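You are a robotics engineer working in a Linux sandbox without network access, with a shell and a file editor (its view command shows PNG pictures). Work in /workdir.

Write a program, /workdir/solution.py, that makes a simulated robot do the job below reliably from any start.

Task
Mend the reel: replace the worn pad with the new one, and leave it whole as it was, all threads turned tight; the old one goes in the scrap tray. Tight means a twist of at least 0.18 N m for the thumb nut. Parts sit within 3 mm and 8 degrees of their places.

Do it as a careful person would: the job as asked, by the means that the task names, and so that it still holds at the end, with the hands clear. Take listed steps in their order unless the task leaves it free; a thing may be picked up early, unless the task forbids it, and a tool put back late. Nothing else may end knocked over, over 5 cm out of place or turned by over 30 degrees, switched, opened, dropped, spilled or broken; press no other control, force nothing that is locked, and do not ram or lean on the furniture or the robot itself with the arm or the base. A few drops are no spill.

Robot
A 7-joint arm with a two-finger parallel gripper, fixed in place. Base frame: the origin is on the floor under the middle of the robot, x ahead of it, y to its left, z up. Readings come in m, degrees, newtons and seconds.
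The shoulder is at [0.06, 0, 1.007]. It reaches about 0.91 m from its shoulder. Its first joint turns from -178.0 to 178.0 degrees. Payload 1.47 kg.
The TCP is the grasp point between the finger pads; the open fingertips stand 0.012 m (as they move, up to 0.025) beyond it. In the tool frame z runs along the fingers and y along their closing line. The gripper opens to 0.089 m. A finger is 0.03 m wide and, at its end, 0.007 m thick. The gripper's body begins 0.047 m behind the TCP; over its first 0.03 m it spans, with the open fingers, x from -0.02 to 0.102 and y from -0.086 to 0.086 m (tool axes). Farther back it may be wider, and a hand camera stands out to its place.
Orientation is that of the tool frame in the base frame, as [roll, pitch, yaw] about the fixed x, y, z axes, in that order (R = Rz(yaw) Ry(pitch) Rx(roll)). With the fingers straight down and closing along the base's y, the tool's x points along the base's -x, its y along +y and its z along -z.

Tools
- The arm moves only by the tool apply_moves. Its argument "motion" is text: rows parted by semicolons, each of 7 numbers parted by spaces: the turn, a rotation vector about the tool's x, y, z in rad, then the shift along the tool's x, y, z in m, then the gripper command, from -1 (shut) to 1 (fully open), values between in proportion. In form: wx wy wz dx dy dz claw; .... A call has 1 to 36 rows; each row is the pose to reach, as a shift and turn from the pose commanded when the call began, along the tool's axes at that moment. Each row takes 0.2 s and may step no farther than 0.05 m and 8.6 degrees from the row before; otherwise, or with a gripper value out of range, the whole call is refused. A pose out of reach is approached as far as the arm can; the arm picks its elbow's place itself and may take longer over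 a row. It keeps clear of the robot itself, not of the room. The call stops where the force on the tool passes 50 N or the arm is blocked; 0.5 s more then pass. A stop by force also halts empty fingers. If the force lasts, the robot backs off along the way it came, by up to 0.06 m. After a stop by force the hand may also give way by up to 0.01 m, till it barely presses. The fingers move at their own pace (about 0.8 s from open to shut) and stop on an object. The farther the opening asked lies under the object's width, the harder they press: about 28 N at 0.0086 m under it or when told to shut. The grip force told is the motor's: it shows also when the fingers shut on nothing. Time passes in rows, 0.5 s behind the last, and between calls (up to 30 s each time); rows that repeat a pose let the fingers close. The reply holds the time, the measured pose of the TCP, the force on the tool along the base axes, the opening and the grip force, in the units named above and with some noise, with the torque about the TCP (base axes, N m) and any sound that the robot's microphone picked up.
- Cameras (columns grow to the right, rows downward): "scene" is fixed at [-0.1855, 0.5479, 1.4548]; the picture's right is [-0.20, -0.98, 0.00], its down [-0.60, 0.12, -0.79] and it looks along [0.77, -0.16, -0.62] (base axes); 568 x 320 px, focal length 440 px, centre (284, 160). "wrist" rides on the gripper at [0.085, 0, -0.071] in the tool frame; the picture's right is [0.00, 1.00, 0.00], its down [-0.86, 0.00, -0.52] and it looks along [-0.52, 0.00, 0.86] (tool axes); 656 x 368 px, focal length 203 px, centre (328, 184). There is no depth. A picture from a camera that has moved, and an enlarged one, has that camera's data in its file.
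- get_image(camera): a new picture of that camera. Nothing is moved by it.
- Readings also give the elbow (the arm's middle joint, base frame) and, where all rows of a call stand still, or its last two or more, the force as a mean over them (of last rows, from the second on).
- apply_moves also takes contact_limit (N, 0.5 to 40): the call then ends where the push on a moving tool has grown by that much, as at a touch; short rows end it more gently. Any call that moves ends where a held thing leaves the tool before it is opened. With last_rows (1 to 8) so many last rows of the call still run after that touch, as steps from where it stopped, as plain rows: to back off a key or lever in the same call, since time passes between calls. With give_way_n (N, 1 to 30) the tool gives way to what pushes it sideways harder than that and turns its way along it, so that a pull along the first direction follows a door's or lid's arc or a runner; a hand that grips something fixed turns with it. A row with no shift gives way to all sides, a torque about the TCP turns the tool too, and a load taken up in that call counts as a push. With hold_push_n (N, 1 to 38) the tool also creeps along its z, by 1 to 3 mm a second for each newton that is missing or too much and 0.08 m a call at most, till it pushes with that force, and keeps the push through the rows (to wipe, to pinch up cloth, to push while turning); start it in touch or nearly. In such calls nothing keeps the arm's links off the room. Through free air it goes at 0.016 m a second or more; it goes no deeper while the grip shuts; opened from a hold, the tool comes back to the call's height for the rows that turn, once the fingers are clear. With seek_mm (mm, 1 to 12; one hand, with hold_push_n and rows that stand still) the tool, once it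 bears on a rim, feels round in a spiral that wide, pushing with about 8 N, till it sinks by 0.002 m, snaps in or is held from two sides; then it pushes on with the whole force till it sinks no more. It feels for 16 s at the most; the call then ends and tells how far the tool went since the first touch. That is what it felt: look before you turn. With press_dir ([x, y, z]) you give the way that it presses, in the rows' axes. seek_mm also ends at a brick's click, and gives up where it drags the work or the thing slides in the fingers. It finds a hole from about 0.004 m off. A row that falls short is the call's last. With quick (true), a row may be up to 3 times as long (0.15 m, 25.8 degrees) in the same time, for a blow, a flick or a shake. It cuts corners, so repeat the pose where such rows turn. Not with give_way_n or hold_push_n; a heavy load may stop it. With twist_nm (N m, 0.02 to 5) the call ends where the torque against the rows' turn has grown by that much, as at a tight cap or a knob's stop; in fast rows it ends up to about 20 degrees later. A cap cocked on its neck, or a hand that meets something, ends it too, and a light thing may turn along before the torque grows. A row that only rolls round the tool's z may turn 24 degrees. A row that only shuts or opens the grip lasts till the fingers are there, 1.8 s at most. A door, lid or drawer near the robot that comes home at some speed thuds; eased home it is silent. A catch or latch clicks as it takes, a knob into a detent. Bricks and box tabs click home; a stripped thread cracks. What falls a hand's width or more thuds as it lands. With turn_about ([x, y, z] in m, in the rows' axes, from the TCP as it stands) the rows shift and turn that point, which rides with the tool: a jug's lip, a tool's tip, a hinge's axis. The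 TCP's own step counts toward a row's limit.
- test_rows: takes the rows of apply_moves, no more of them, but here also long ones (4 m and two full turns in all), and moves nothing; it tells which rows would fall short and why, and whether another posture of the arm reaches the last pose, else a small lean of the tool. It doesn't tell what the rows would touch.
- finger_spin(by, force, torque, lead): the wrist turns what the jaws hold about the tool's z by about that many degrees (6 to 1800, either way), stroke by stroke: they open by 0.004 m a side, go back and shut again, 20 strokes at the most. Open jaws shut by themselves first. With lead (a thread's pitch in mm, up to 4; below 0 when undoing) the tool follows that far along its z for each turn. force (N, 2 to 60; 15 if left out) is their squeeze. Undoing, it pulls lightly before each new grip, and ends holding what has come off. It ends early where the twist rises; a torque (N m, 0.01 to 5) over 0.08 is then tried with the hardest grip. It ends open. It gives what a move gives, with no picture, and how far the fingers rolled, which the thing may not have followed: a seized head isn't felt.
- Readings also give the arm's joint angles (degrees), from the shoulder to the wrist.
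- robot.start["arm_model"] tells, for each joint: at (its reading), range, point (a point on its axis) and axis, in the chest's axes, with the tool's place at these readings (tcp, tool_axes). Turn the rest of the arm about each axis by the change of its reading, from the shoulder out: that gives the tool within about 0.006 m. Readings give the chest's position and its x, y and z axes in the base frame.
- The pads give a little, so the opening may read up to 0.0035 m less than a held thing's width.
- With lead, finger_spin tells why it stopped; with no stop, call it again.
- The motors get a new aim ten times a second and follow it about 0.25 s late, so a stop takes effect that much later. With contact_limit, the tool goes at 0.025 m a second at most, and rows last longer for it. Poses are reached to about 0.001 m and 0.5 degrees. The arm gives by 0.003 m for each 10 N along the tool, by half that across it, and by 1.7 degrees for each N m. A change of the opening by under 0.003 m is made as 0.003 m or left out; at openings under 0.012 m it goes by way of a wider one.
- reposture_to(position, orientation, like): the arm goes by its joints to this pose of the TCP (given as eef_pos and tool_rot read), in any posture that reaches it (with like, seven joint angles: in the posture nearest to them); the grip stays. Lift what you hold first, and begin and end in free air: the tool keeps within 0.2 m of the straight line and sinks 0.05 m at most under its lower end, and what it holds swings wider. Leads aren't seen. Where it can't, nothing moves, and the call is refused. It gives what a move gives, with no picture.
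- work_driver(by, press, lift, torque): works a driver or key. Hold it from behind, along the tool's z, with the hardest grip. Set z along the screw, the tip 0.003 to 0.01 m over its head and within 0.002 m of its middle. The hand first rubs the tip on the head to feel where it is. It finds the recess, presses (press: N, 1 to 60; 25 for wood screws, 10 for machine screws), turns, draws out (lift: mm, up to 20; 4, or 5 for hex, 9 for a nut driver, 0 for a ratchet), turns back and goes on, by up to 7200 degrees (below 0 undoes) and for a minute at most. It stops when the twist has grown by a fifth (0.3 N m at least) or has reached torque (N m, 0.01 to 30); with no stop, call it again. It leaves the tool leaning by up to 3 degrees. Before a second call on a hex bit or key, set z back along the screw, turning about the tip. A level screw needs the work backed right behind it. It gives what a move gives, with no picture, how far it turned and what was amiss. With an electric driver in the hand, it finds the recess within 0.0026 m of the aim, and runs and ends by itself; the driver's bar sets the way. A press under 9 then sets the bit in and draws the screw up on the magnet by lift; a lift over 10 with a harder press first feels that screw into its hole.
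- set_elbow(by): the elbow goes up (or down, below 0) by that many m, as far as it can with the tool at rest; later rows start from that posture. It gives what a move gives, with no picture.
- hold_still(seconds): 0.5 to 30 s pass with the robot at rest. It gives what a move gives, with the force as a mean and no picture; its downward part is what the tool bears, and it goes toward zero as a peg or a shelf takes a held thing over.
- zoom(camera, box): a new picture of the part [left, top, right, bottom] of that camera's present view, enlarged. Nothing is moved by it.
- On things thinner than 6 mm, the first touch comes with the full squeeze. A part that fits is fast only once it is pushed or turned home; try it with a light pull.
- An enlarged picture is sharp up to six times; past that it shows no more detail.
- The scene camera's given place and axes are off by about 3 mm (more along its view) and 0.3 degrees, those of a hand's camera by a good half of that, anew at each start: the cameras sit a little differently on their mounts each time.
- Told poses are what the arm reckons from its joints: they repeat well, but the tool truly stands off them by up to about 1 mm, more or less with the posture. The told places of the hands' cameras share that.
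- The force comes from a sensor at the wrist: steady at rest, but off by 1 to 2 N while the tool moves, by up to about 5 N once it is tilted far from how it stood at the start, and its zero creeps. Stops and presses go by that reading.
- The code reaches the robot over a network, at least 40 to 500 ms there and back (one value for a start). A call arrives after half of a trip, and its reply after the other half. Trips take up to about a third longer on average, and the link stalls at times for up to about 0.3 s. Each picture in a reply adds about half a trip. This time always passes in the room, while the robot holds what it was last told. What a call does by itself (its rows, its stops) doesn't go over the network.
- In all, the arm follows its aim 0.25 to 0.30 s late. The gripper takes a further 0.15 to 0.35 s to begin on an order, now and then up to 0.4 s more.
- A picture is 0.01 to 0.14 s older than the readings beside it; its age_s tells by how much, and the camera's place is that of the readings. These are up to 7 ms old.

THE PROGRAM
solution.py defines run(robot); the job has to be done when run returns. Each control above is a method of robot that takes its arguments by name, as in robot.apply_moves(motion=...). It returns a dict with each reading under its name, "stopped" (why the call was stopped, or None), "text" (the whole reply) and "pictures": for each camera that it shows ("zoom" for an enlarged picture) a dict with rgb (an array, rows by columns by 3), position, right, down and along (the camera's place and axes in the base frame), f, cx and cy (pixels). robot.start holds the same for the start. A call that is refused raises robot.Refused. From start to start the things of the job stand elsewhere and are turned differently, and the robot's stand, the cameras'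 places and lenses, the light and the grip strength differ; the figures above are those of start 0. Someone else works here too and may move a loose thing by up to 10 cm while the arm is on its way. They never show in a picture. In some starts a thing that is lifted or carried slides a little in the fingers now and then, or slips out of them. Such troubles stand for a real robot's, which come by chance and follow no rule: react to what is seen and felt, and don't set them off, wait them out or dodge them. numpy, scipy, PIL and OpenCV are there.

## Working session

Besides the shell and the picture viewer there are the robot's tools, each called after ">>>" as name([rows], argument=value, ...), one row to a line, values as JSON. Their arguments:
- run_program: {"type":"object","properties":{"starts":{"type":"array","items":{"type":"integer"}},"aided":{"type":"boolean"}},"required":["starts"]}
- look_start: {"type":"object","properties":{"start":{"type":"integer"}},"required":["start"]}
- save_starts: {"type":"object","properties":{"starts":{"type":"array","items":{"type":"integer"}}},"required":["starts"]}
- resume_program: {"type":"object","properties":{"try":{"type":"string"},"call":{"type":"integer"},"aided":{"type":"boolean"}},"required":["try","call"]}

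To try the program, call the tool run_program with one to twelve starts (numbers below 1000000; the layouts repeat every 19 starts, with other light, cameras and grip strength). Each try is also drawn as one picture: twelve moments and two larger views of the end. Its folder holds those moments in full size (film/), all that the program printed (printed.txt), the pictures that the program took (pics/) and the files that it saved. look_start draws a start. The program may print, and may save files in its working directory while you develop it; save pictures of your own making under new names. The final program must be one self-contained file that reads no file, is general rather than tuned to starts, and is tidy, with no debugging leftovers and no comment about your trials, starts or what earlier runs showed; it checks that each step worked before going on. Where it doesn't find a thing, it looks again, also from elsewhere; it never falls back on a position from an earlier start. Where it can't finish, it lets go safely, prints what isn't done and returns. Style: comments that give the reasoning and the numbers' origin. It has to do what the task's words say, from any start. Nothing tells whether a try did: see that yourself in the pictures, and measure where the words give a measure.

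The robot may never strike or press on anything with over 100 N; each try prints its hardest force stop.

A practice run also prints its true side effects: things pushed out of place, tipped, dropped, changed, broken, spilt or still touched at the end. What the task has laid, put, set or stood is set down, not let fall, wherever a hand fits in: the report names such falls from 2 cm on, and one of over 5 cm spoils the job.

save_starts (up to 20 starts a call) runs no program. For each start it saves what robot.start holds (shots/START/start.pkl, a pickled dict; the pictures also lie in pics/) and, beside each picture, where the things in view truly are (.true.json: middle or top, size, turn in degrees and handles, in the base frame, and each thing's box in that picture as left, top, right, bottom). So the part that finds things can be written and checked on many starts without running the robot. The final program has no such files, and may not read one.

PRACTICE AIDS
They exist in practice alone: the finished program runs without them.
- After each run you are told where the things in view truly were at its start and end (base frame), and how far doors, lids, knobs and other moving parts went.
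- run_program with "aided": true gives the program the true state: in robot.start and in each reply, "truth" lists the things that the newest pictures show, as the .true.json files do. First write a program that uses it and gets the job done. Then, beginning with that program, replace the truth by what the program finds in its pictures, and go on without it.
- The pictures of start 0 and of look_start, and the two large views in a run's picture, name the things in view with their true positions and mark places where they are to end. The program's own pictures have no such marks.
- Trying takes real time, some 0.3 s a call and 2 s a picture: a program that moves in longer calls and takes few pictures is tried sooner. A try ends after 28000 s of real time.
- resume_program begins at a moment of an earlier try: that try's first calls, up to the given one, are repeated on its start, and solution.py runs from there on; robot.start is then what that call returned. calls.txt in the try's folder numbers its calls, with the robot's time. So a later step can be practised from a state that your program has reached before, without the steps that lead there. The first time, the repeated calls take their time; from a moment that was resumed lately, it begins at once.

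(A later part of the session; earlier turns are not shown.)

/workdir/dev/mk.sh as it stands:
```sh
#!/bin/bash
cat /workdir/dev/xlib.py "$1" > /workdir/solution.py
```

```bash
cd /workdir && sed -n 620,1000p solution.py
```

```text
            part, self.part = self.part, None
            raise Trouble('the %s slipped out of the fingers' % part.name)
        if 'blocked' in stop:
            self.cramped = True
            raise Trouble('the arm was blocked')
        return not (stop or short)

    def move(self, *places, heading=None, lean=0.0, step=0.04, **options):
        """Go through free air along straight lines, turning the wrist evenly on the way."""
        path = np.array([self.aim, *places])
        along = np.r_[0, np.cumsum(np.linalg.norm(np.diff(path, axis=0), axis=1) + 1e-6)]
        first = np.array([self.heading - bearing(path[0]), self.lean])
        last = np.array([(self.heading if heading is None else heading) - bearing(path[-1]), lean])

        def poses(start, end, count):
            lengths = np.linspace(start, end, count + 1)
            places = np.array([np.interp(lengths, along, values) for values in path.T]).T
            angles = first + lengths[:, None] / along[-1] * (last - first)
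            return np.c_[places, angles + [(bearing(place), 0) for place in places]]

        way = []
        for start, end in zip(along, along[1:]):        # a row may turn 8.6 degrees
            fastest = np.linalg.norm(np.diff(poses(start, end, 10)[:, 3:], axis=0), axis=1).max() * 10
            way.extend(poses(start, end, int(max((end - start) / step, fastest / 7.5)) + 1)[1:])
        for pose in way[:-1]:                           # a leaning hand swings the wrist out as it turns
            pose[:3] = within_reach(pose[:3], hand_axes(*pose[3:]))
        for batch in np.array_split(way, len(way) // 23 + 1):       # a call stays under half a turn
            rows = [[*Rotation.from_matrix(self.aim_axes.T @ hand_axes(*pose[3:])).as_rotvec(),
                     *((pose[:3] - self.aim) @ self.aim_axes)] for pose in batch]
            if not self.send(rows, **options):
                if self.reply['stopped']:
                    raise Trouble('the hand met something on its way')
                self.check_arrival(path[-1], hand_axes(*way[-1][3:]))

    def check_arrival(self, place, axes):
        if np.linalg.norm(place - self.tcp) > 0.004 or tilt_of(axes.T @ self.axes) > 2:
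            self.cramped = True
            raise Trouble('the arm fell short of a place')

    def straighten(self):
        """Go by the joints to a posture with the elbow bent and upright, high over the table.

        Rows can't leave a posture with the elbow locked straight, and an elbow that is swung
        far to the side winds the first joint up to its stop as the arm reaches out.
        """
        front, height = bearing(self.tcp), max(self.tcp[2], OVERLOOK)
        for radius in (0.5, 0.3):             # a wide swing of the elbow needs the arm drawn in
            place = at(SHOULDER + min(radius, apart(self.tcp, SHOULDER)) * unit(front), height)
            with suppress(Trouble):
                self.rise(0.93)
                self.move(place, lean=self.lean)
            with suppress(Trouble):
                self.reply = self.call('reposture_to', position=place.tolist(), orientation=[180, 0, wrap(front + 120)],
                                       like=[front, 0, 0, 100, 0, 80, -120])
                self.aim, self.aim_axes, self.cramped = self.tcp, self.axes, False
                return

    def rise(self, height=HOVER):
        if self.aim[2] < height - 0.002:
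            self.move(within_reach(at(self.aim, height), self.aim_axes), lean=self.lean)

    def feel(self, place, force):
        """Go slowly toward a place.  Returns whether the tool met that force on the way."""
        axes = self.aim_axes
        shift = (place - self.aim) @ axes
        count = int(np.clip(np.ceil(np.linalg.norm(shift) / 0.004), 2, 36))
        self.send([[0, 0, 0, *(shift * i / count)] for i in range(1, count + 1)], contact_limit=force)
        if not self.reply['stopped']:
            self.check_arrival(place, axes)
        return bool(self.reply['stopped'])

    def grip(self, gap):
        self.send([[0.0] * 6], gap=gap)

    def release(self, gap):
        self.part = None
        self.grip(gap)

    def turn(self, angle, sink=0.0, gap=None, step=22.6, **options):
        """Roll about the tool's axis (above zero screws in), after setting the fingers if asked."""
        count = int(abs(angle) / step) + 1
        rows = [[0, 0, np.radians(angle) * i / count, 0, 0, sink * i / count]
                for i in range(gap is None, count + 1)]
        return self.send(rows, gap=gap, **options)

    def wiggle(self, radius):
        """From a touch, circle outward with a light push (1 mm is 3 N), so that a bore finds its peg."""
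        rows = [[0, 0, 0, *(radius * min(1, i / 16) * unit(45 * i))[:2], 0.001] for i in range(1, 25)]
        self.send(rows + [[0, 0, 0, 0, 0, 0.001]])
        # Then follow what the peg pushes sideways, or the bore rubs; the arm gives 0.15 mm a newton.
        self.send([[0, 0, 0, *(0.00015 * at(self.reply['contact_force'], 0) @ self.aim_axes)]])


# ---------------------------------------------------------------------------------- seeing

FOUND = 0.6                           # share of an outline that has to lie on edges; clutter gives less
LIKELY = 0.45                         # share that is worth a closer look, or bears out what was felt
SURE = 0.85                           # share from which no better fit is looked for


def cage(shape, pose, margin):
    """Points round a thing, to aim an enlarged picture at."""
    ring = circle(12) * (shape.radius + margin)
    return np.r_[ring - UP * margin, ring + UP * (shape.band[1] + margin)] @ pose[0].T + pose[1]


def shows_boss(view, pose):
    """Whether the nut's upper face has the rim of the boss on it, which belongs underneath."""
    out = circle(24) @ pose[0].T
    points = pose[1] + pose[0][:, 2] * NUT.band[1] + 0.0085 * out
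    normals = view.pixel(points + 0.001 * out) - view.pixel(points)
    _, weights, _ = find_edges(view, points, normals / np.linalg.norm(normals, axis=1, keepdims=True), 0.0018)
    return np.median(weights) > 0.8           # a rim gives 1, grain on the plain face less than half


def shows_colour(view, shape, pose):
    """Whether a level thing's upper face has its colour; grain on the dark plate can pass for an outline."""
    points = pose[1] + UP * shape.band[1] + circle(36) * (shape.radius - 0.004)
    return shape is NUT or sample(view.likeness(shape), view.pixel(points)[None]).mean() > 0.5      # brass glares


class Bench:
    """What is known of the things, and the ways to look at them."""

    def __init__(self, robot):
        self.arm = Arm(robot)
        self.stack = [WORN, WHITE, ROLL, BLUE, NUT]     # what is on the spindle, from below
        self.nut_level = NUT.seat                       # where the nut is expected on its thread
        self.poses = {}                                 # of all things but the held one
        self.hold = None                                # pose of the held part in the tool's frame
        self.table = None

    @property
    def reel(self):
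        return self.poses[BASE][1]

    @property
    def held(self):
        """The held part's pose."""
        return self.arm.axes @ self.hold[0], self.arm.tcp + self.arm.axes @ self.hold[1]

    @property
    def underside(self):
        return self.held[1][2] - sag(self.arm.part, self.held[0])

    def others(self, shapes):
        """The rest of the things, which may hide these."""
        scene = {shape: pose for shape, pose in self.poses.items() if shape not in shapes}
        return {**scene, self.arm.part: self.held} if self.arm.part else scene

    def fit_reel(self, views, pose, reach, top=0.0003, mounted=False):
        """Measure the base and the stack on it; top is how far the top part's height is in doubt.

        Returns how well each thing fits, or None if the reel is not there.
        """
        heights = [self.nut_level if part is NUT else part.seat for part in self.stack]
        # The parts have 0.3 mm of play on the spindle, the roll has 1 mm on the hub.
        play = [0.001 if part is ROLL else 0.0003 for part in self.stack for _ in 'xy']
        spread = [0.002] * 3 + [0.004] * 3 if mounted else []       # the camera's stated errors
        rest = {self.arm.part: self.held} if self.arm.part else {}

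        def scene_of(x):
            x = x[len(spread):]
            base = turn_by(UP * x[2]) @ pose[0], pose[1] + at(x, 0)
            scene = {BASE: base, SPINDLE: base}
            for i, part in enumerate(self.stack):
                lift = x[3] if part is self.stack[-1] else 0
                scene[part] = LEVEL, base[1] + at(x[4 + 2 * i:], heights[i] + lift - TABLE)
            return {**scene, **rest}

        x, met = fit(views, scene_of, spread + [0.004, 0.004, 0.06, top] + play, reach, mounted)
        # A highlight can spoil a side of the plate; then a clear fit of what stands on it bears it out.
        if met[BASE] < (LIKELY if max(met[shape] for shape in [SPINDLE, *self.stack]) > SURE else FOUND):
            return None
        self.poses.update({shape: pose for shape, pose in scene_of(x).items() if shape not in rest})
        if mounted:
            self.arm.mount = x[:6]
        return met

    def look_at_reel(self):
        return self.arm.look(np.r_[cage(BASE, self.poses[BASE], -0.02), [at(self.reel, SPINDLE_TOP + 0.02)]])

    def see_reel(self, top=0.0003):
        """Measure the reel anew; it is loose, so it is searched for if it isn't where it was."""
        if met := self.fit_reel([self.look_at_reel()], self.poses[BASE], 0.004, top):
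            return met
        for higher in (False, True):
            view = self.overlook(self.reel) if higher else self.arm.look()
            for _, pose in search(view, BASE, self.reel, 0.12, YAWS):
                if self.fit_reel([view], pose, 0.008):
                    raise Trouble('the reel has been moved')
        raise Trouble('the reel is not to be seen')

    def see_held(self):
        """Measure how the part sits in the fingers.  Returns whether it was seen there."""
        arm, part, (axes, origin) = self.arm, self.arm.part, self.hold
        view, tcp, tool = arm.look(cage(part, self.held, 0.008)), arm.tcp, arm.axes
        results = []
        # The fingers fix it along their closing line; it may slide along them, and swing between them.
        slides = (0, 0), (0, 0.003), (0.002, 0), (-0.002, 0), (0, 0.006), (0, 0.009), (0, -0.003)
        for swing, slide in itertools.product((0, 0.12, -0.12, 0.25, -0.25), slides):
            def hold_of(x, swing=swing, start=origin + [slide[0], 0, slide[1]]):
                return turn_by([x[3], x[4] + swing, 0]) @ axes, start + x[:3]

            x, met = fit([view], lambda x: {part: (tool @ hold_of(x)[0], tcp + tool @ hold_of(x)[1])},
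                         [0.002, 0.001, 0.002, 0.01, 0.03], 0.003)
            results.append((met[part], hold_of(x)))
            if met[part] > SURE:
                break
        share, hold = max(results, key=lambda result: result[0])
        if share >= FOUND:
            self.hold = hold
        return share >= FOUND

    def recognise(self, view, shape, guesses, least=FOUND):
        """The poses at which a thing's outline fits, from (score, pose) guesses; best first."""
        found, rest = [], self.others([shape])
        for score, (axes, origin) in guesses:
            near = {other: pose for other, pose in rest.items() if apart(pose[1], origin) < 0.07}
            firm = axes[2, 2] > 0.9999                  # a level thing rests at a known height
            loose = [0.0003, 0.003, 0.003] if firm else [0.006, 0.12, 0.12]

            def pose_of(x):
                return turn_by([x[4], x[5], x[2]]) @ axes, origin + x[[0, 1, 3]]

            x, met = fit([view], lambda x: {shape: pose_of(x), **near}, [0.004, 0.004, 0.05] + loose,
                         max(0.003 if firm else 0.006, 3 * view.depth(origin) / view.f))
            pose = pose_of(x * [1, 1, 1, 0, 0, 0]) if firm else pose_of(x)
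            edge_on = shape.hub and pose[0][:, 2] @ (view.eye - origin) < 0.2 * np.linalg.norm(view.eye - origin)
            if met[shape] >= least and score >= 0.45 and not edge_on:       # so seen, a flange fits any line
                found.append((met[shape] + score + 0.15 * firm, pose))      # a tilt has to prove itself
                if met[shape] > SURE and firm:
                    break
        return [pose for _, pose in sorted(found, key=lambda entry: -entry[0])]

    def candidates(self, view, shape, middle, span, least=FOUND):
        """Where a thing may be in a view: lying flat, or else as a fall may have left it."""
        def on_table(guesses):
            return [guess for guess in guesses if self.table.surrounds(shape, guess[1][1])]

        flat = search(view, shape, at(middle, TABLE), span, YAWS if shape is TRAY else [LEVEL])
        yield from self.recognise(view, shape, on_table(flat), max(least, 0.7))
        if shape is TRAY:
            return
        attitudes = [LEVEL] + tilts((12, 24, 36), 8) + ([] if shape.hub else tilts((90,), 12, 180))
        guesses = search(view, shape, at(middle, TABLE), span, attitudes)
        # At the reel it may lean steeply against the stack, lie on it, or hang on the spindle.
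        guesses += search(view, shape, at(self.reel, PLATE), 0.06, attitudes + tilts((48, 60), 12), count=2)
        tops = [part.seat + part.band[1] for part in self.stack[-1:]]
        for height in (shape.seat, 0.820, THREAD_START, *tops):         # 0.820: the spindle has a ledge
            guesses += search(view, shape, at(self.reel, height), 0.06, attitudes[:9], count=1)
        guesses = [(score, (ASKEW @ axes, origin)) for score, (axes, origin) in on_table(guesses)]
        yield from self.recognise(view, shape, guesses, least)

    def overlook(self, place):
        """A view from high up, with the camera on the robot's side of the place, looking outward."""
        arm = self.arm
        arm.rise(0.93 if arm.part else HOVER)
        arm.move(within_reach(at(place, OVERLOOK) - 0.14 * unit(bearing(place))), heading=bearing(place) + 155)
        view = arm.look()
        if self.table:
            self.table.add(view)
        return view

    def hunt(self, shape, middle):
        """Candidates for a thing's pose from one overlook after another."""
        aside = unit(bearing(self.reel) + 90)
        for place in (middle, self.reel - 0.15 * aside, self.reel + 0.15 * aside, self.reel - 0.32 * aside):
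            view = self.overlook(place)
            yield from itertools.islice(self.candidates(view, shape, place, 0.42, LIKELY), 3)

    def find_reel(self):
        """The fixed camera suggests where to look first; then the wrist camera sweeps round."""
        arm, picture = self.arm, self.arm.robot.start['pictures']['scene']
        places = [place for place, _ in self.reels_in(View(picture, white_of(picture)))]
        front = bearing(arm.tcp)
        places += [SHOULDER + 0.5 * unit(front + turn) for turn in (0, 40, 80, 40, 0, -40, -80)]
        for place in places:
            picture = self.overlook(place)
            arm.white = picture.white = white_of({'rgb': picture.rgb})
            for place, axes in self.reels_in(picture):
                if self.fit_reel([picture], (axes, place), 0.008):
                    return
        raise Trouble('the reel was not found')

    @staticmethod
    def reels_in(view):
        """Blue discs with a teal plate under them, as (place, plate's axes); best first."""
        found = []
        for disc, (_, place) in search(view, BLUE, at(SHOULDER, BLUE.seat), 0.78):
            for plate, (axes, middle) in search(view, BASE, at(place, TABLE), 0, YAWS, count=1):
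                found.append((disc + plate - 10 * apart(place, middle), at(place, TABLE), axes))
        return [entry[1:] for entry in sorted(found, key=lambda entry: -entry[0])]

    def survey(self):
        """Map the table from two sides, since the fingers hide some of it; find the pad and the tray."""
        self.table = Table(self.reel)
        aside = 0.08 * unit(bearing(self.reel) + 90)
        views = [self.overlook(self.reel - aside), self.overlook(self.reel + aside)]
        for shape in (NEW, TRAY):
            guesses = [(score, pose, view) for view in views for score, pose in
                       search(view, shape, self.reel, 0.48, YAWS if shape is TRAY else [LEVEL])
                       if score > 0.55 and self.table.surrounds(shape, pose[1])]
            guesses = [pose for _, pose, _ in sorted(guesses, key=lambda guess: -guess[0])]
            pose = next(itertools.chain(guesses, self.hunt(shape, self.reel)), None)
            if pose is None:
                raise Trouble('the %s was not found' % shape.name)
            self.poses[shape] = pose
            self.table.note(shape, pose)

    def calibrate(self):
        """See the reel from four headings: it stays put, so what seems to move is the camera's error."""
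        arm = self.arm
        arm.move(within_reach(at(self.reel, 0.95)), at(self.reel, 0.90), heading=bearing(self.reel) + SIDE)
        points = np.r_[cage(BLUE, self.poses[BLUE], 0.012), cage(NUT, self.poses[NUT], 0.005)]
        views = [arm.look(points)]
        for _ in range(3):
            arm.turn(2 * SIDE / 3)
            views.append(arm.look(points))
        met = self.fit_reel(views, self.poses[BASE], 0.006, mounted=True)
        if not met or met[BLUE] < FOUND:
            raise Trouble('the views of the reel do not agree')



# ---------------------------------------------------------------------------------- handling

def hand_points(part):
    """Points on the fingers, open and shut on a part, on the palm and round the wrist, in tool axes."""
    fingers = [(x, side * (gap / 2 + 0.008 + max(0, back - 0.012)), fingertip(gap) - back)
               for gap in (part.opening, part.width - 0.012)
               for x in (-0.015, 0, 0.015) for side in (-1, 1) for back in (0, 0.012, 0.03)]
    palm = itertools.product(np.linspace(-0.02, 0.102, 7), np.linspace(-0.086, 0.086, 9), [-0.047])
    return np.array([*fingers, *palm, *(0.05 * circle(8) - 0.1 * UP)])


def grip_place(part, pose, tool):
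    """The TCP that holds a part: at its usual depth, or past its middle if it lies askew."""
    along = tool[:, 2]
    axes, origin = upturned(part, pose) if pose[0][:, 2] @ along > 0 else pose
    askew = 1 + axes[:, 2] @ along
    tips = origin + axes[:, 2] * (part.spare + askew * (part.height / 2 - part.spare)) + along * askew * 0.006
    # A finger is 0.03 wide.  Where it leans, its corner has to clear the table, so that corner grips.
    rise = max(0.0, TABLE + 0.0015 + 0.015 * abs(tool[2, 0]) - tips[2])
    return tips + UP * rise + at(along, 0) * min(2.5 * rise, 0.013) - along * fingertip(part.width)


class Job(Bench):
    """The handling of the parts.  Each method checks its result and raises Trouble if it is amiss."""

    def __init__(self, robot):
        super().__init__(robot)
        self.tried = []                       # headings of the grips that have failed on this part

    @property
    def swing(self):
        """The lean of the hand at which the held part is level."""
        return float(np.degrees(np.arctan2(self.hold[0][0, 2], -self.hold[0][2, 2])))

    def forget(self, part):
        if part in self.stack:
            self.stack.remove(part)
        return self.poses.pop(part, None)

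    def way_out(self, part, pose):
        """The shift that frees a part which has fallen onto the plate, partly under the flanges."""
        overhang = WHITE.radius + part.radius + 0.002 - apart(pose[1], self.reel)
        under = part is NUT and WHITE in self.stack and pose[1][2] < WHITE.seat and overhang > 0
        return unit(direction(pose[1] - self.reel)) * overhang * under

    def crowding(self, points, part):
        """A cost for having these points of the hand in or near other things."""
        cost = 0.1 * self.table.cluttered(points).sum()
        for shape, pose in self.poses.items():
            heights = points[:, 2] - pose[1][2] - sag(shape, pose[0])
            for margin in (0.002, 0.006, 0.014) if shape is not part else ():
                top = np.where(apart(points, pose[1]) < shape.hub + margin, shape.height, shape.band[1])
                near = covers(shape, pose, points, margin) & (heights < top + margin)
                if shape is TRAY:             # only its walls are in the way
                    near &= ~covers(shape, pose, points, -margin - 0.003)
                cost += 0.02 / margin * near.any()
```

```bash
cd /workdir && sed -n 1000,1432p solution.py
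```

```text
                cost += 0.02 / margin * near.any()
        return cost

    def attitude(self, part, pose, extra=0.0):
        """Heading and lean for taking a part at a pose, or for laying it there with extra lean.

        The palm clears the table at leans from -30 to 45, so each handling rights a part by up
        to 75 degrees: from upside down onto its edge, and from its edge onto its face.
        """
        hand, way_out, options = hand_points(part), self.way_out(part, pose), []
        for side in np.arange(-155, 156, 5):
            heading = bearing(pose[1]) + side
            ahead, across, upward = pose[0][:, 2] @ turn_by(UP * np.radians(heading))
            square = np.degrees(np.arctan2(-ahead, upward)) + extra
            # Leaning outward brings far places within reach.
            for lean in np.unique(np.clip(square + np.arange(-20, 21, 10), -30, 45)):
                tool = hand_axes(heading, lean)
                tcp = grip_place(part, pose, tool) + way_out
                cost = (self.crowding(tcp + hand @ tool.T, part)
                        + 40 * abs(across) + 0.2 * abs(square - lean)       # the fingers close across its axis
                        + 1000 * max(0, overreach(tcp + UP * 0.04, tool))
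                        + 200 * max(0, 0.27 - apart(tcp - HAND * tool[:, 2], SHOULDER))     # the robot's column
                        + abs(side - 155) / 300                             # the camera keeps off the leaflet
                        + 0.1 * max(0, abs(lean * unit(side)[0]) - 10)      # the wrist is freest to the sides
                        + 6 * sum(abs(wrap(2 * (heading - failed))) < 35 for failed in self.tried))
                options.append((cost, heading, lean, overreach(tcp, tool)))
        _, heading, lean, beyond = min(options)
        if beyond > 0:
            raise Beyond('the %s is out of reach' % part.name)
        return heading, lean

    def travel(self, place, heading, lean=0.0):
        """Go to a place of the TCP: low over the bare table, higher near the reel and unknown things."""
        arm = self.arm
        way = np.linspace(arm.aim, place, int(apart(arm.aim, place) / 0.02) + 2)
        if arm.part:
            # The palm of a leaning hand dips by up to 0.002 a degree, and it too has to pass over the reel.
            low = min(CARRY_LOW + 0.002 * max(0, abs(lean) - 5, abs(arm.lean) - 5), CARRY_HIGH)
            way[:, 2] = np.interp(apart(way, self.reel), [0.105, 0.135], [CARRY_HIGH, low])
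            way[:, 2] += arm.tcp[2] - self.underside
        else:
            way[:, 2] = HOVER
        beside = way[:, None] + 0.03 * circle(8)
        if apart(arm.aim, place) > 0.05 and self.table.cluttered(beside[2:-2]).all(-1).any():
            way[:, 2] = OVERLOOK - 0.06
        way[-1] = within_reach(at(place, max(place[2], way[-1, 2])), hand_axes(heading, lean))
        if abs(heading - arm.heading) > 20 and max(abs(lean), abs(arm.lean)) > 20:
            # Turned at a steep lean, the wrist flips over and winds up to its stop; so it turns upright.
            upright = [within_reach(point + 0.03 * UP) for point in way]
            arm.move(upright[0])
            arm.move(*upright[1:], heading=heading, step=0.03)
            way, arm.cramped = way[-1:], True
        elif way[0, 2] < arm.aim[2]:          # no need to come down before setting off
            way = way[1:]
        arm.move(*way, heading=heading, lean=lean, step=0.03)

    def over_reel(self):
        if not self.arm.part:
            self.arm.rise()
        self.travel(at(self.reel, 0), bearing(self.reel) + SIDE, self.swing if self.arm.part else 0.0)

    def whereabouts(self, shape):
        """Poses at which a loose thing may be: where it was, close by, then anywhere."""
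        last = self.poses.get(shape)
        middle = last[1] if last else self.arm.tcp
        if last:
            yield last
        self.arm.rise(HOVER + 0.03)
        self.poses.pop(shape, None)
        yield from itertools.islice(self.candidates(self.arm.look(), shape, middle, 0.12), 3)
        yield from self.hunt(shape, middle)

    def ground(self, shape, place):
        """The height at which a thing would lie flat at a place."""
        if apart(place, self.reel) < 0.006:
            return shape.seat
        for under, height in ((BASE, PLATE), (TRAY, TRAY_FLOOR)):
            if under is not shape and under in self.poses and covers(under, self.poses[under], place, 0):
                return height
        return TABLE

    def confirm(self, shape, pose, least=FOUND):
        """Look closely at a thing that should be near this pose.  Returns its true pose, or None."""
        view, inverted = self.arm.look(cage(shape, pose, 0.025)), tilt_of(pose[0]) > 135
        axes, origin = upturned(shape, pose) if inverted else pose      # the outline is alike either way up
        flat = axes if shape is TRAY else LEVEL
        guesses = search(view, shape, at(origin, self.ground(shape, origin)), 0, [flat], count=1)
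        # A fit can catch on a groove or a shadow, so it is also begun a little to each side.
        guesses += [(score, (flat, place + 0.002 * step)) for score, (_, place) in guesses for step in circle(4)]
        if shape is not TRAY and (tilt_of(axes) > 0.5 or origin[2] > self.ground(shape, origin) + 0.001):
            guesses += search(view, shape, origin - UP * sag(shape, axes), 0, [ASKEW @ axes], count=1)
        for axes, origin in self.recognise(view, shape, guesses, least):
            pose = axes if tilt_of(axes) > 4 or shape is TRAY else LEVEL, origin
            if shape is NUT and tilt_of(axes) < 45 and (inverted or shows_boss(view, pose)):
                pose = upturned(shape, pose)
            self.poses[shape] = pose
            return pose
        return None

    def hover(self, part, pose):
        heading, lean = self.attitude(part, pose)
        self.arm.rise()
        self.travel(grip_place(part, pose, hand_axes(heading, lean)), heading, lean)

    def approach(self, part):
        """Bring the open fingers just over a loose part; the last look comes as late as it can."""
        arm = self.arm
        for pose in self.whereabouts(part):
            with suppress(Beyond):
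                self.hover(part, pose)
                if pose := self.confirm(part, pose):
                    self.hover(part, pose)
                    place = grip_place(part, pose, arm.aim_axes)
                    top = pose[1][2] + sag(part, pose[0]) + part.height * pose[0][2, 2]
                    low = max(top, SPINDLE_TOP if apart(place, self.reel) < 0.06 else 0) + 0.035
                    arm.move(at(place, low), lean=arm.lean, gap=part.opening)
                    if pose := self.confirm(part, pose):
                        return pose
        raise Trouble('the %s was not found within reach' % part.name)

    def close_round(self, part, pose):
        """Lower the open fingers round a part."""
        arm = self.arm
        place = grip_place(part, pose, arm.aim_axes) + self.way_out(part, pose)
        if apart(place, arm.aim) > 0.0005 or arm.opening != part.opening:
            arm.move(at(place, arm.aim[2]), lean=arm.lean, gap=part.opening)
        unloaded = arm.reply['contact_force'][2]
        if abs(place[2] - arm.aim[2]) > 0.0005 and (arm.feel(place, 4) or arm.reply['contact_force'][2] > unloaded + 2):
            if arm.tcp[2] > place[2] + 0.003:
                raise Trouble('the fingers landed on something at the ' + part.name)
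            arm.move(arm.tcp + UP * 0.003, lean=arm.lean)       # the tips move out by that much as they shut

    def check_grip(self, part):
        # The pads give up to 0.0035, and the nut is 0.002 narrower across its flats.
        if not -0.006 < self.arm.gap - part.width < 0.003:
            raise Trouble('the fingers did not get hold of the ' + part.name)

    def take(self, part, pose):
        """Count the part that the fingers have closed on as held, and lift it clear."""
        arm = self.arm
        self.check_grip(part)
        axis, origin = pose[0][:, 2] @ arm.axes, (pose[1] - arm.tcp) @ arm.axes
        self.hold = turn_by([0, -np.arctan2(axis[0], -axis[2]), 0]) @ FLIP, origin * [1, 0, 1]
        self.forget(part)
        arm.part, self.tried = part, []
        if self.way_out(part, pose).any():
            arm.feel(arm.aim + self.way_out(part, pose), 6)
        self.lift()
        if not self.see_held():
            raise Trouble('the %s is not to be seen in the fingers' % part.name)

    def lift(self):
        """Straight up, by feel, since the part may still be on the spindle.  If it catches, it is put back."""
        arm, part, start = self.arm, self.arm.part, self.arm.aim
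        height = CARRY_HIGH if apart(arm.tcp, self.reel) < 0.06 else self.underside + 0.015
        if height > self.underside + 0.001 and arm.feel(start + UP * (height - self.underside), 6):
            if arm.feel(start - UP * 0.003, 3):
                arm.release(part.opening)
            raise Trouble('the %s caught on something' % part.name)

    def fetch(self, part):
        """Pick a part up from the stack or from wherever it lies."""
        if not self.on_spindle(part):
            pose = self.approach(part)
            self.tried.append(self.arm.heading)
        elif part is NUT:
            return self.unscrew()
        else:
            self.over_reel()
            self.check_top(part)
            pose = self.poses[part]
        self.close_round(part, pose)
        self.arm.grip(0)
        self.take(part, pose)

    def on_spindle(self, part):
        """Whether a part is in the stack.  One that was lost over the reel may have fallen back there."""
        if part not in [*self.stack, *self.poses, self.arm.part] and apart(self.arm.tcp, self.reel) < 0.06:
            self.over_reel()
            view, fits = self.look_at_reel(), [(0.0, NUT.seat)]
            self.stack.append(part)
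            for level in np.linspace(NUT.seat, THREAD_START, 3 if part is NUT else 1):
                self.nut_level = level
                if met := self.fit_reel([view], self.poses[BASE], 0.004, top=0.002):
                    fits.append((met[part], self.poses[part][1][2]))
            share, level = max(fits)
            # The blue flange's hub is as wide as the nut, and half fits it.
            if share < (FOUND + SURE) / 2 or not shows_colour(view, part, self.poses[part]):
                self.forget(part)
            elif part is NUT:
                self.nut_level = level
        return part in self.stack

    def check_top(self, part):
        """See that the part is the top of the stack, at its height; if not, it counts as loose."""
        level = self.nut_level if part is NUT else part.seat
        met = self.see_reel(top=0.002)
        if met[part] < FOUND or abs(self.poses[part][1][2] - level) > 0.003:
            self.forget(part)
            raise Trouble('the %s is not in its place on the spindle' % part.name)

    def carry(self, place):
        """Bring the held part over a place, as level as the hand can hold it."""
        arm = self.arm
        heading, lean = self.attitude(arm.part, (LEVEL, place), self.swing)
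        self.travel(place - at(hand_axes(heading, lean) @ self.hold[1], 0), heading, lean)
        self.see_held()

    def set_down(self, place):
        """Lower the held part till it bears on the surface at place, and only then let go."""
        arm, part = self.arm, self.arm.part
        arm.move(arm.aim + at(place - self.held[1], place[2] + 0.02 - self.underside), lean=arm.lean)
        # A tilted part swings level between the fingers before it bears, so its middle has to get down.
        touched = arm.feel(arm.aim + UP * (place[2] - 0.006 - self.held[1][2]), 3)
        doubt = 0.003 if self.see_held() and max(tilt_of(self.held[0]), abs(arm.lean)) < 10 else 0.015
        if not touched or self.underside > place[2] + doubt:
            self.table.block(place, part.radius)
            raise Trouble('something is under the ' + part.name)
        self.poses[part] = resting(part, self.held, place[2])
        arm.release(part.opening)
        arm.rise()
        if not self.confirm(part, self.poses[part], LIKELY):
            raise Trouble('the %s does not lie where it was put' % part.name)

    def park(self, part):
        """Lay a part on the bare table, leaving room for those that have yet to come off."""
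        waiting = self.stack[1:] if WORN in self.stack else []
        place = self.table.spots([part] + waiting, self.poses)[part]
        self.carry(place)
        self.set_down(place)

    def scrap(self, part):
        """Lay a part in the middle of the tray, which is measured from right above."""
        for pose in self.whereabouts(TRAY):
            self.poses[TRAY] = pose
            self.carry(at(pose[1], TRAY_FLOOR))
            if pose := self.confirm(TRAY, pose):
                self.set_down(at(pose[1], TRAY_FLOOR))
                if not covers(TRAY, pose, self.poses[part][1], -part.radius):
                    raise Trouble('the %s is not inside the tray' % part.name)
                return
        raise Trouble('the scrap tray was not found')

    def centre(self):
        """Bring the held part level and over the spindle, seeing both from one place of the camera."""
        arm = self.arm
        for _ in range(4):
            if not self.see_held():
                raise Trouble('the %s is not to be seen in the fingers' % arm.part.name)
            self.see_reel()
            # The roll goes over the white flange's hub, the other parts over the spindle.
            target = at(self.poses[WHITE][1] if arm.part is ROLL else self.reel, SPINDLE_TOP + 0.005)
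            near = apart(target, self.held[1]) < 0.002 and abs(self.swing - arm.lean) < 2
            arm.move(target - hand_axes(arm.heading, self.swing) @ self.hold[1], lean=self.swing)
            if near:
                return
        raise Trouble('the %s could not be centred' % arm.part.name)

    def lower_to(self, seat, radius):
        """Feel the held part down the spindle.  It may catch on the tip, the ledge and the hub."""
        arm = self.arm
        caught = np.inf
        for _ in range(10):
            touched = arm.feel(arm.aim + UP * (min(seat - self.underside, 0) - 0.003), 4)
            if abs(self.underside - seat) > 0.0015:     # it may have slid in the fingers
                self.see_held()
            if self.underside < seat + 0.002:
                if touched:
                    return True
            elif self.underside > caught - 0.001:
                break
            else:
                caught = self.underside
                arm.wiggle(radius)
        return False

    def put_on(self, part):
        """Slip a part over the spindle and let go of it once it is down."""
        arm, seat = self.arm, THREAD_START if part is NUT else part.seat
        self.over_reel()
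        for radius in (0.001, 0.0016, 0.0025):          # the bores have 0.3 mm of play
            self.centre()
            if self.lower_to(seat, radius):
                break
            self.lift()
        else:
            raise Trouble('the %s does not go down the spindle' % part.name)
        if part is NUT:
            if apart(arm.tcp, self.held[1]) < 0.002:    # off the tool's axis it would drag the reel round
                arm.turn(STROKE, hold_push_n=4)         # a light push lets the thread take it
            self.nut_level = self.underside
        self.stack.append(part)
        arm.release(part.opening)

    def build(self, part):
        """Put a part on, unless an earlier attempt has, and see that it lies in its place."""
        if part not in self.stack:
            self.shift(part, self.put_on)
        self.over_reel()
        self.check_top(part)

    def reach_nut(self, side):
        """Put the open fingers round the nut, with the wrist at one end of its range."""
        arm = self.arm
        if apart(arm.aim, self.reel) > 0.005 or abs(arm.lean) > 0.7:
            arm.release(NUT.opening)
            self.over_reel()
        arm.turn(arm.heading - bearing(self.reel) - side, gap=NUT.opening)
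        self.check_top(NUT)
        self.nut_level = max(self.poses[NUT][1][2], NUT.seat)
        self.close_round(NUT, (LEVEL, at(self.reel, self.nut_level)))

    def unscrew(self):
        """Undo the nut stroke by stroke, and near the thread's end try whether it lifts off."""
        arm = self.arm
        for _ in range(16):                             # the thread is seven strokes long
            self.reach_nut(-SIDE)
            arm.turn(-STROKE, -LEAD, gap=0)
            self.check_grip(NUT)
            self.nut_level = min(self.nut_level + LEAD, THREAD_START)
            if self.nut_level > THREAD_START - 0.0015 and not arm.feel(arm.aim + UP * 0.005, 3):
                return self.take(NUT, (LEVEL, arm.tcp - UP * NUT.drop))
        raise Trouble('the thumb nut does not come off')

    def screw_in(self):
        """One stroke down the thread, slow near the seat.  Returns whether the twist stayed low."""
        arm = self.arm
        self.reach_nut(SIDE)
        left = self.nut_level - NUT.seat
        if self.nut_level > THREAD_START - 0.0012:
            free = arm.turn(STROKE, gap=0, hold_push_n=4)
        else:
            free = arm.turn(STROKE, min(LEAD, left), gap=0, step=9.1 if left < 0.003 else 22.6, twist_nm=0.15)
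        self.check_grip(NUT)
        self.nut_level -= min(LEAD, left)
        return free

    def snug(self):
        """Turn on in small steps, reading the twist at the wrist.  Returns whether the nut is tight."""
        arm = self.arm
        if arm.heading - bearing(self.reel) < 80 - SIDE:        # too little of the wrist's range is left
            arm.turn(-90, gap=NUT.opening)
            arm.grip(0)
        # The twist builds up over some 30 degrees, and the fingers may first slip on by one flat, 45.
        # A long mean is sure enough at a lower twist, so the reel is never dragged far round.
        twists = [0.0] * 10
        for _ in range(40):
            arm.turn(2)
            twists.append(arm.reply['ft_torque'][2])
            if np.mean(twists[-3:]) > TIGHT or np.mean(twists[-10:]) > 0.24:
                return True
        return False

    def tighten(self):
        """Put the nut on and screw it down; it has to be tight by the twist and seated by the look."""
        if not self.on_spindle(NUT):
            self.shift(NUT, self.put_on)
        if not any(not self.screw_in() and self.snug() for _ in range(14)):
            raise Trouble('the thumb nut does not get tight')
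        self.arm.release(NUT.opening)
        self.arm.rise()
        self.nut_level = NUT.seat
        self.check_top(NUT)

    def shift(self, part, deliver):
        """Fetch a part and deliver it.  One that sits badly in the fingers is laid down and taken anew."""
        if not self.arm.part:
            self.fetch(part)
        slide = self.hold[1] - [0, 0, part.drop]
        if deliver != self.park and (abs(self.swing) > 8 or np.linalg.norm(slide) > 0.01):
            self.park(part)
            raise Trouble('the %s sat badly in the fingers' % part.name)
        deliver(part)

    def back_off(self):
        """Get clear after a trouble, keeping what is held."""
        arm = self.arm
        with suppress(Trouble):
            if arm.part:
                self.lift()
            else:
                arm.release(max(arm.gap + 0.012, NUT.opening))
                arm.rise()
        if arm.cramped:
            arm.straighten()

    def persist(self, step, *arguments):
        """Do a step; after a trouble, look again and go on from how things are then."""
        for attempt in range(12):
            try:
                if attempt:
                    self.back_off()
                return step(*arguments)
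            except Trouble as trouble:
                print('Trying again: %s.' % trouble)
        raise Trouble('twelve attempts failed')

    def prepare(self):
        self.arm.straighten()
        self.find_reel()
        self.survey()
        self.calibrate()

    def withdraw(self):
        """Leave the hand empty and clear.  A held part is parked, or else set down right below."""
        arm = self.arm
        with suppress(Trouble):
            self.back_off()
            if arm.part:
                self.park(arm.part)
        with suppress(Trouble):
            if arm.part and arm.feel(at(arm.aim, TABLE), 3):
                arm.release(arm.part.opening)
        with suppress(Trouble):
            arm.rise(0.95)                    # the fingertips end 0.09 over the nut


def run(robot):
    job = Job(robot)
    steps = [('find the reel, the new pad and the tray', job.prepare)]
    steps += [('take off the ' + part.name, job.shift, part, job.park) for part in (NUT, BLUE, ROLL, WHITE)]
    steps += [('lay the worn pad in the scrap tray', job.shift, WORN, job.scrap)]
    steps += [('put on the ' + part.name, job.build, part) for part in (NEW, WHITE, ROLL, BLUE)]
    steps += [('screw the thumb nut on tight', job.tighten)]
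    try:
        while steps:
            job.persist(*steps[0][1:])
            steps.pop(0)
        print('Done: the reel is whole with the new pad, the nut is tight and the worn pad is in the tray.')
    except Trouble as trouble:
        print('Stopped, as %s.  Not done: %s.' % (trouble, '; '.join(step[0] for step in steps)))
    finally:
        job.withdraw()
```

```bash
cd /workdir && ls dev; cat mk.sh; cat dev/ed.py; cat dev/smoke.py | head -60; cat runs/026_start213/pics/004_wrist.json; ls runs | tr '\n' ' '
```

```text
arm.py
ba.pkl
ba.py
boss.py
colour.py
e1.py
e2.py
e3.py
e4.py
e5.py
e6.py
e7.py
ed.py
ends.py
fake.py
free.py
harness.py
hook_break.py
hook_cramp.py
hook_drop.py
hook_flip.py
hook_miss.py
hook_tq.py
hook_under.py
lib.py
logs.py
mk.sh
mont.py
nutcheck.py
plan.py
rect.py
replay.py
see.py
show.py
smoke.py
spin.py
stat.py
tail.py
toy.py
tune.py
viz.py
wrist.py
xlib.py
#!/bin/bash
# mk.sh dev [hook] | final
cd /workdir
if [ "$1" = final ]; then cat src/p*.py > solution.py; else cat src/p*.py dev/harness.py dev/tail.py $2 > solution.py; fi
python -c "import ast;ast.parse(open('solution.py').read())" && wc -l solution.py
import glob
def sub(a,b):
    hits=[f for f in sorted(glob.glob('/workdir/src/p*.py')) if a in open(f).read()]
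    assert len(hits)==1 and open(hits[0]).read().count(a)==1,(hits,a)
    s=open(hits[0]).read(); open(hits[0],'w').write(s.replace(a,b))
def between(a,z,b):
    hits=[f for f in sorted(glob.glob('/workdir/src/p*.py')) if a in open(f).read()]
    assert len(hits)==1 and open(hits[0]).read().count(a)==1,(hits,a)
    s=open(hits[0]).read(); i=s.index(a); j=s.index(z,i+len(a)) if z else len(s); open(hits[0],'w').write(s[:i]+b+s[j:])
import sys,importlib.util; sys.path.insert(0,'/workdir/dev')
from toy import *
import builtins, toy as T
T.print=lambda *a:None
sp=importlib.util.spec_from_file_location('sol','/workdir/solution.py'); m=importlib.util.module_from_spec(sp); sys.modules['sol']=m; sp.loader.exec_module(m)
os.makedirs('/tmp/smoke',exist_ok=True); os.chdir('/tmp/smoke'); m.run(Toy(int(sys.argv[1]) if len(sys.argv)>1 else 1))
{"position": [0.1635, 0.2839, 1.1303], "right": [-0.6183, 0.786, -0.0008], "down": [0.671, 0.5283, 0.5202], "along": [0.4093, 0.3211, -0.854], "f": 203.1, "cx": 328.0, "cy": 184.0, "age_s": 0.102}002_start0 003_start0 004_start0 005_start0 006_start0 007_start1 007_start2 007_start3 008_start10 008_start11 008_start12 008_start13 008_start16 008_start17 008_start18 008_start4 008_start5 008_start6 008_start7 008_start9 009_start19 009_start20 009_start22 009_start24 009_start25 009_start27 009_start30 009_start31 009_start32 009_start34 009_start36 009_start37 010_start21 010_start23 010_start26 010_start27 010_start28 010_start29 010_start33 010_start35 010_start38 010_start39 010_start50 010_start55 011_start21 011_start23 011_start24 011_start26 011_start27 011_start28 011_start29 011_start30 011_start33 011_start35 011_start36 011_start38 012_start21 012_start23 012_start24 012_start26 012_start27 012_start28 012_start29 012_start30 012_start33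 012_start35 012_start36 012_start38 013_start57 013_start58 013_start59 013_start60 013_start63 013_start66 013_start68 013_start69 013_start70 013_start72 013_start74 013_start75 015_start69 015_start70 015_start8 016_start107 016_start108 016_start70 016_start77 016_start79 016_start85 016_start87 016_start88 016_start89 016_start90 016_start92 016_start93 017_start108 017_start85 017_start89 017_start93 018_start108 018_start57 018_start58 018_start59 018_start60 018_start63 018_start66 018_start68 018_start69 018_start85 018_start89 018_start93 019_start76 019_start78 019_start80 019_start81 019_start83 019_start86 020_start83 021_start78 021_start80 021_start81 021_start83 021_start86 021_start91 022_start101 022_start57 022_start63 022_start66 022_start68 022_start69 022_start85 022_start94 022_start95 022_start97 022_start98 022_start99 023_start102 023_start103 023_start63 023_start94 024_start94 025_start200 025_start201 025_start202 025_start203 025_start204 025_start205 025_start206 025_start207 025_start208 025_start209 025_start210 025_start211 026_start212 026_start213 026_start214 026_start215 026_start216 026_start217 026_start218 
```

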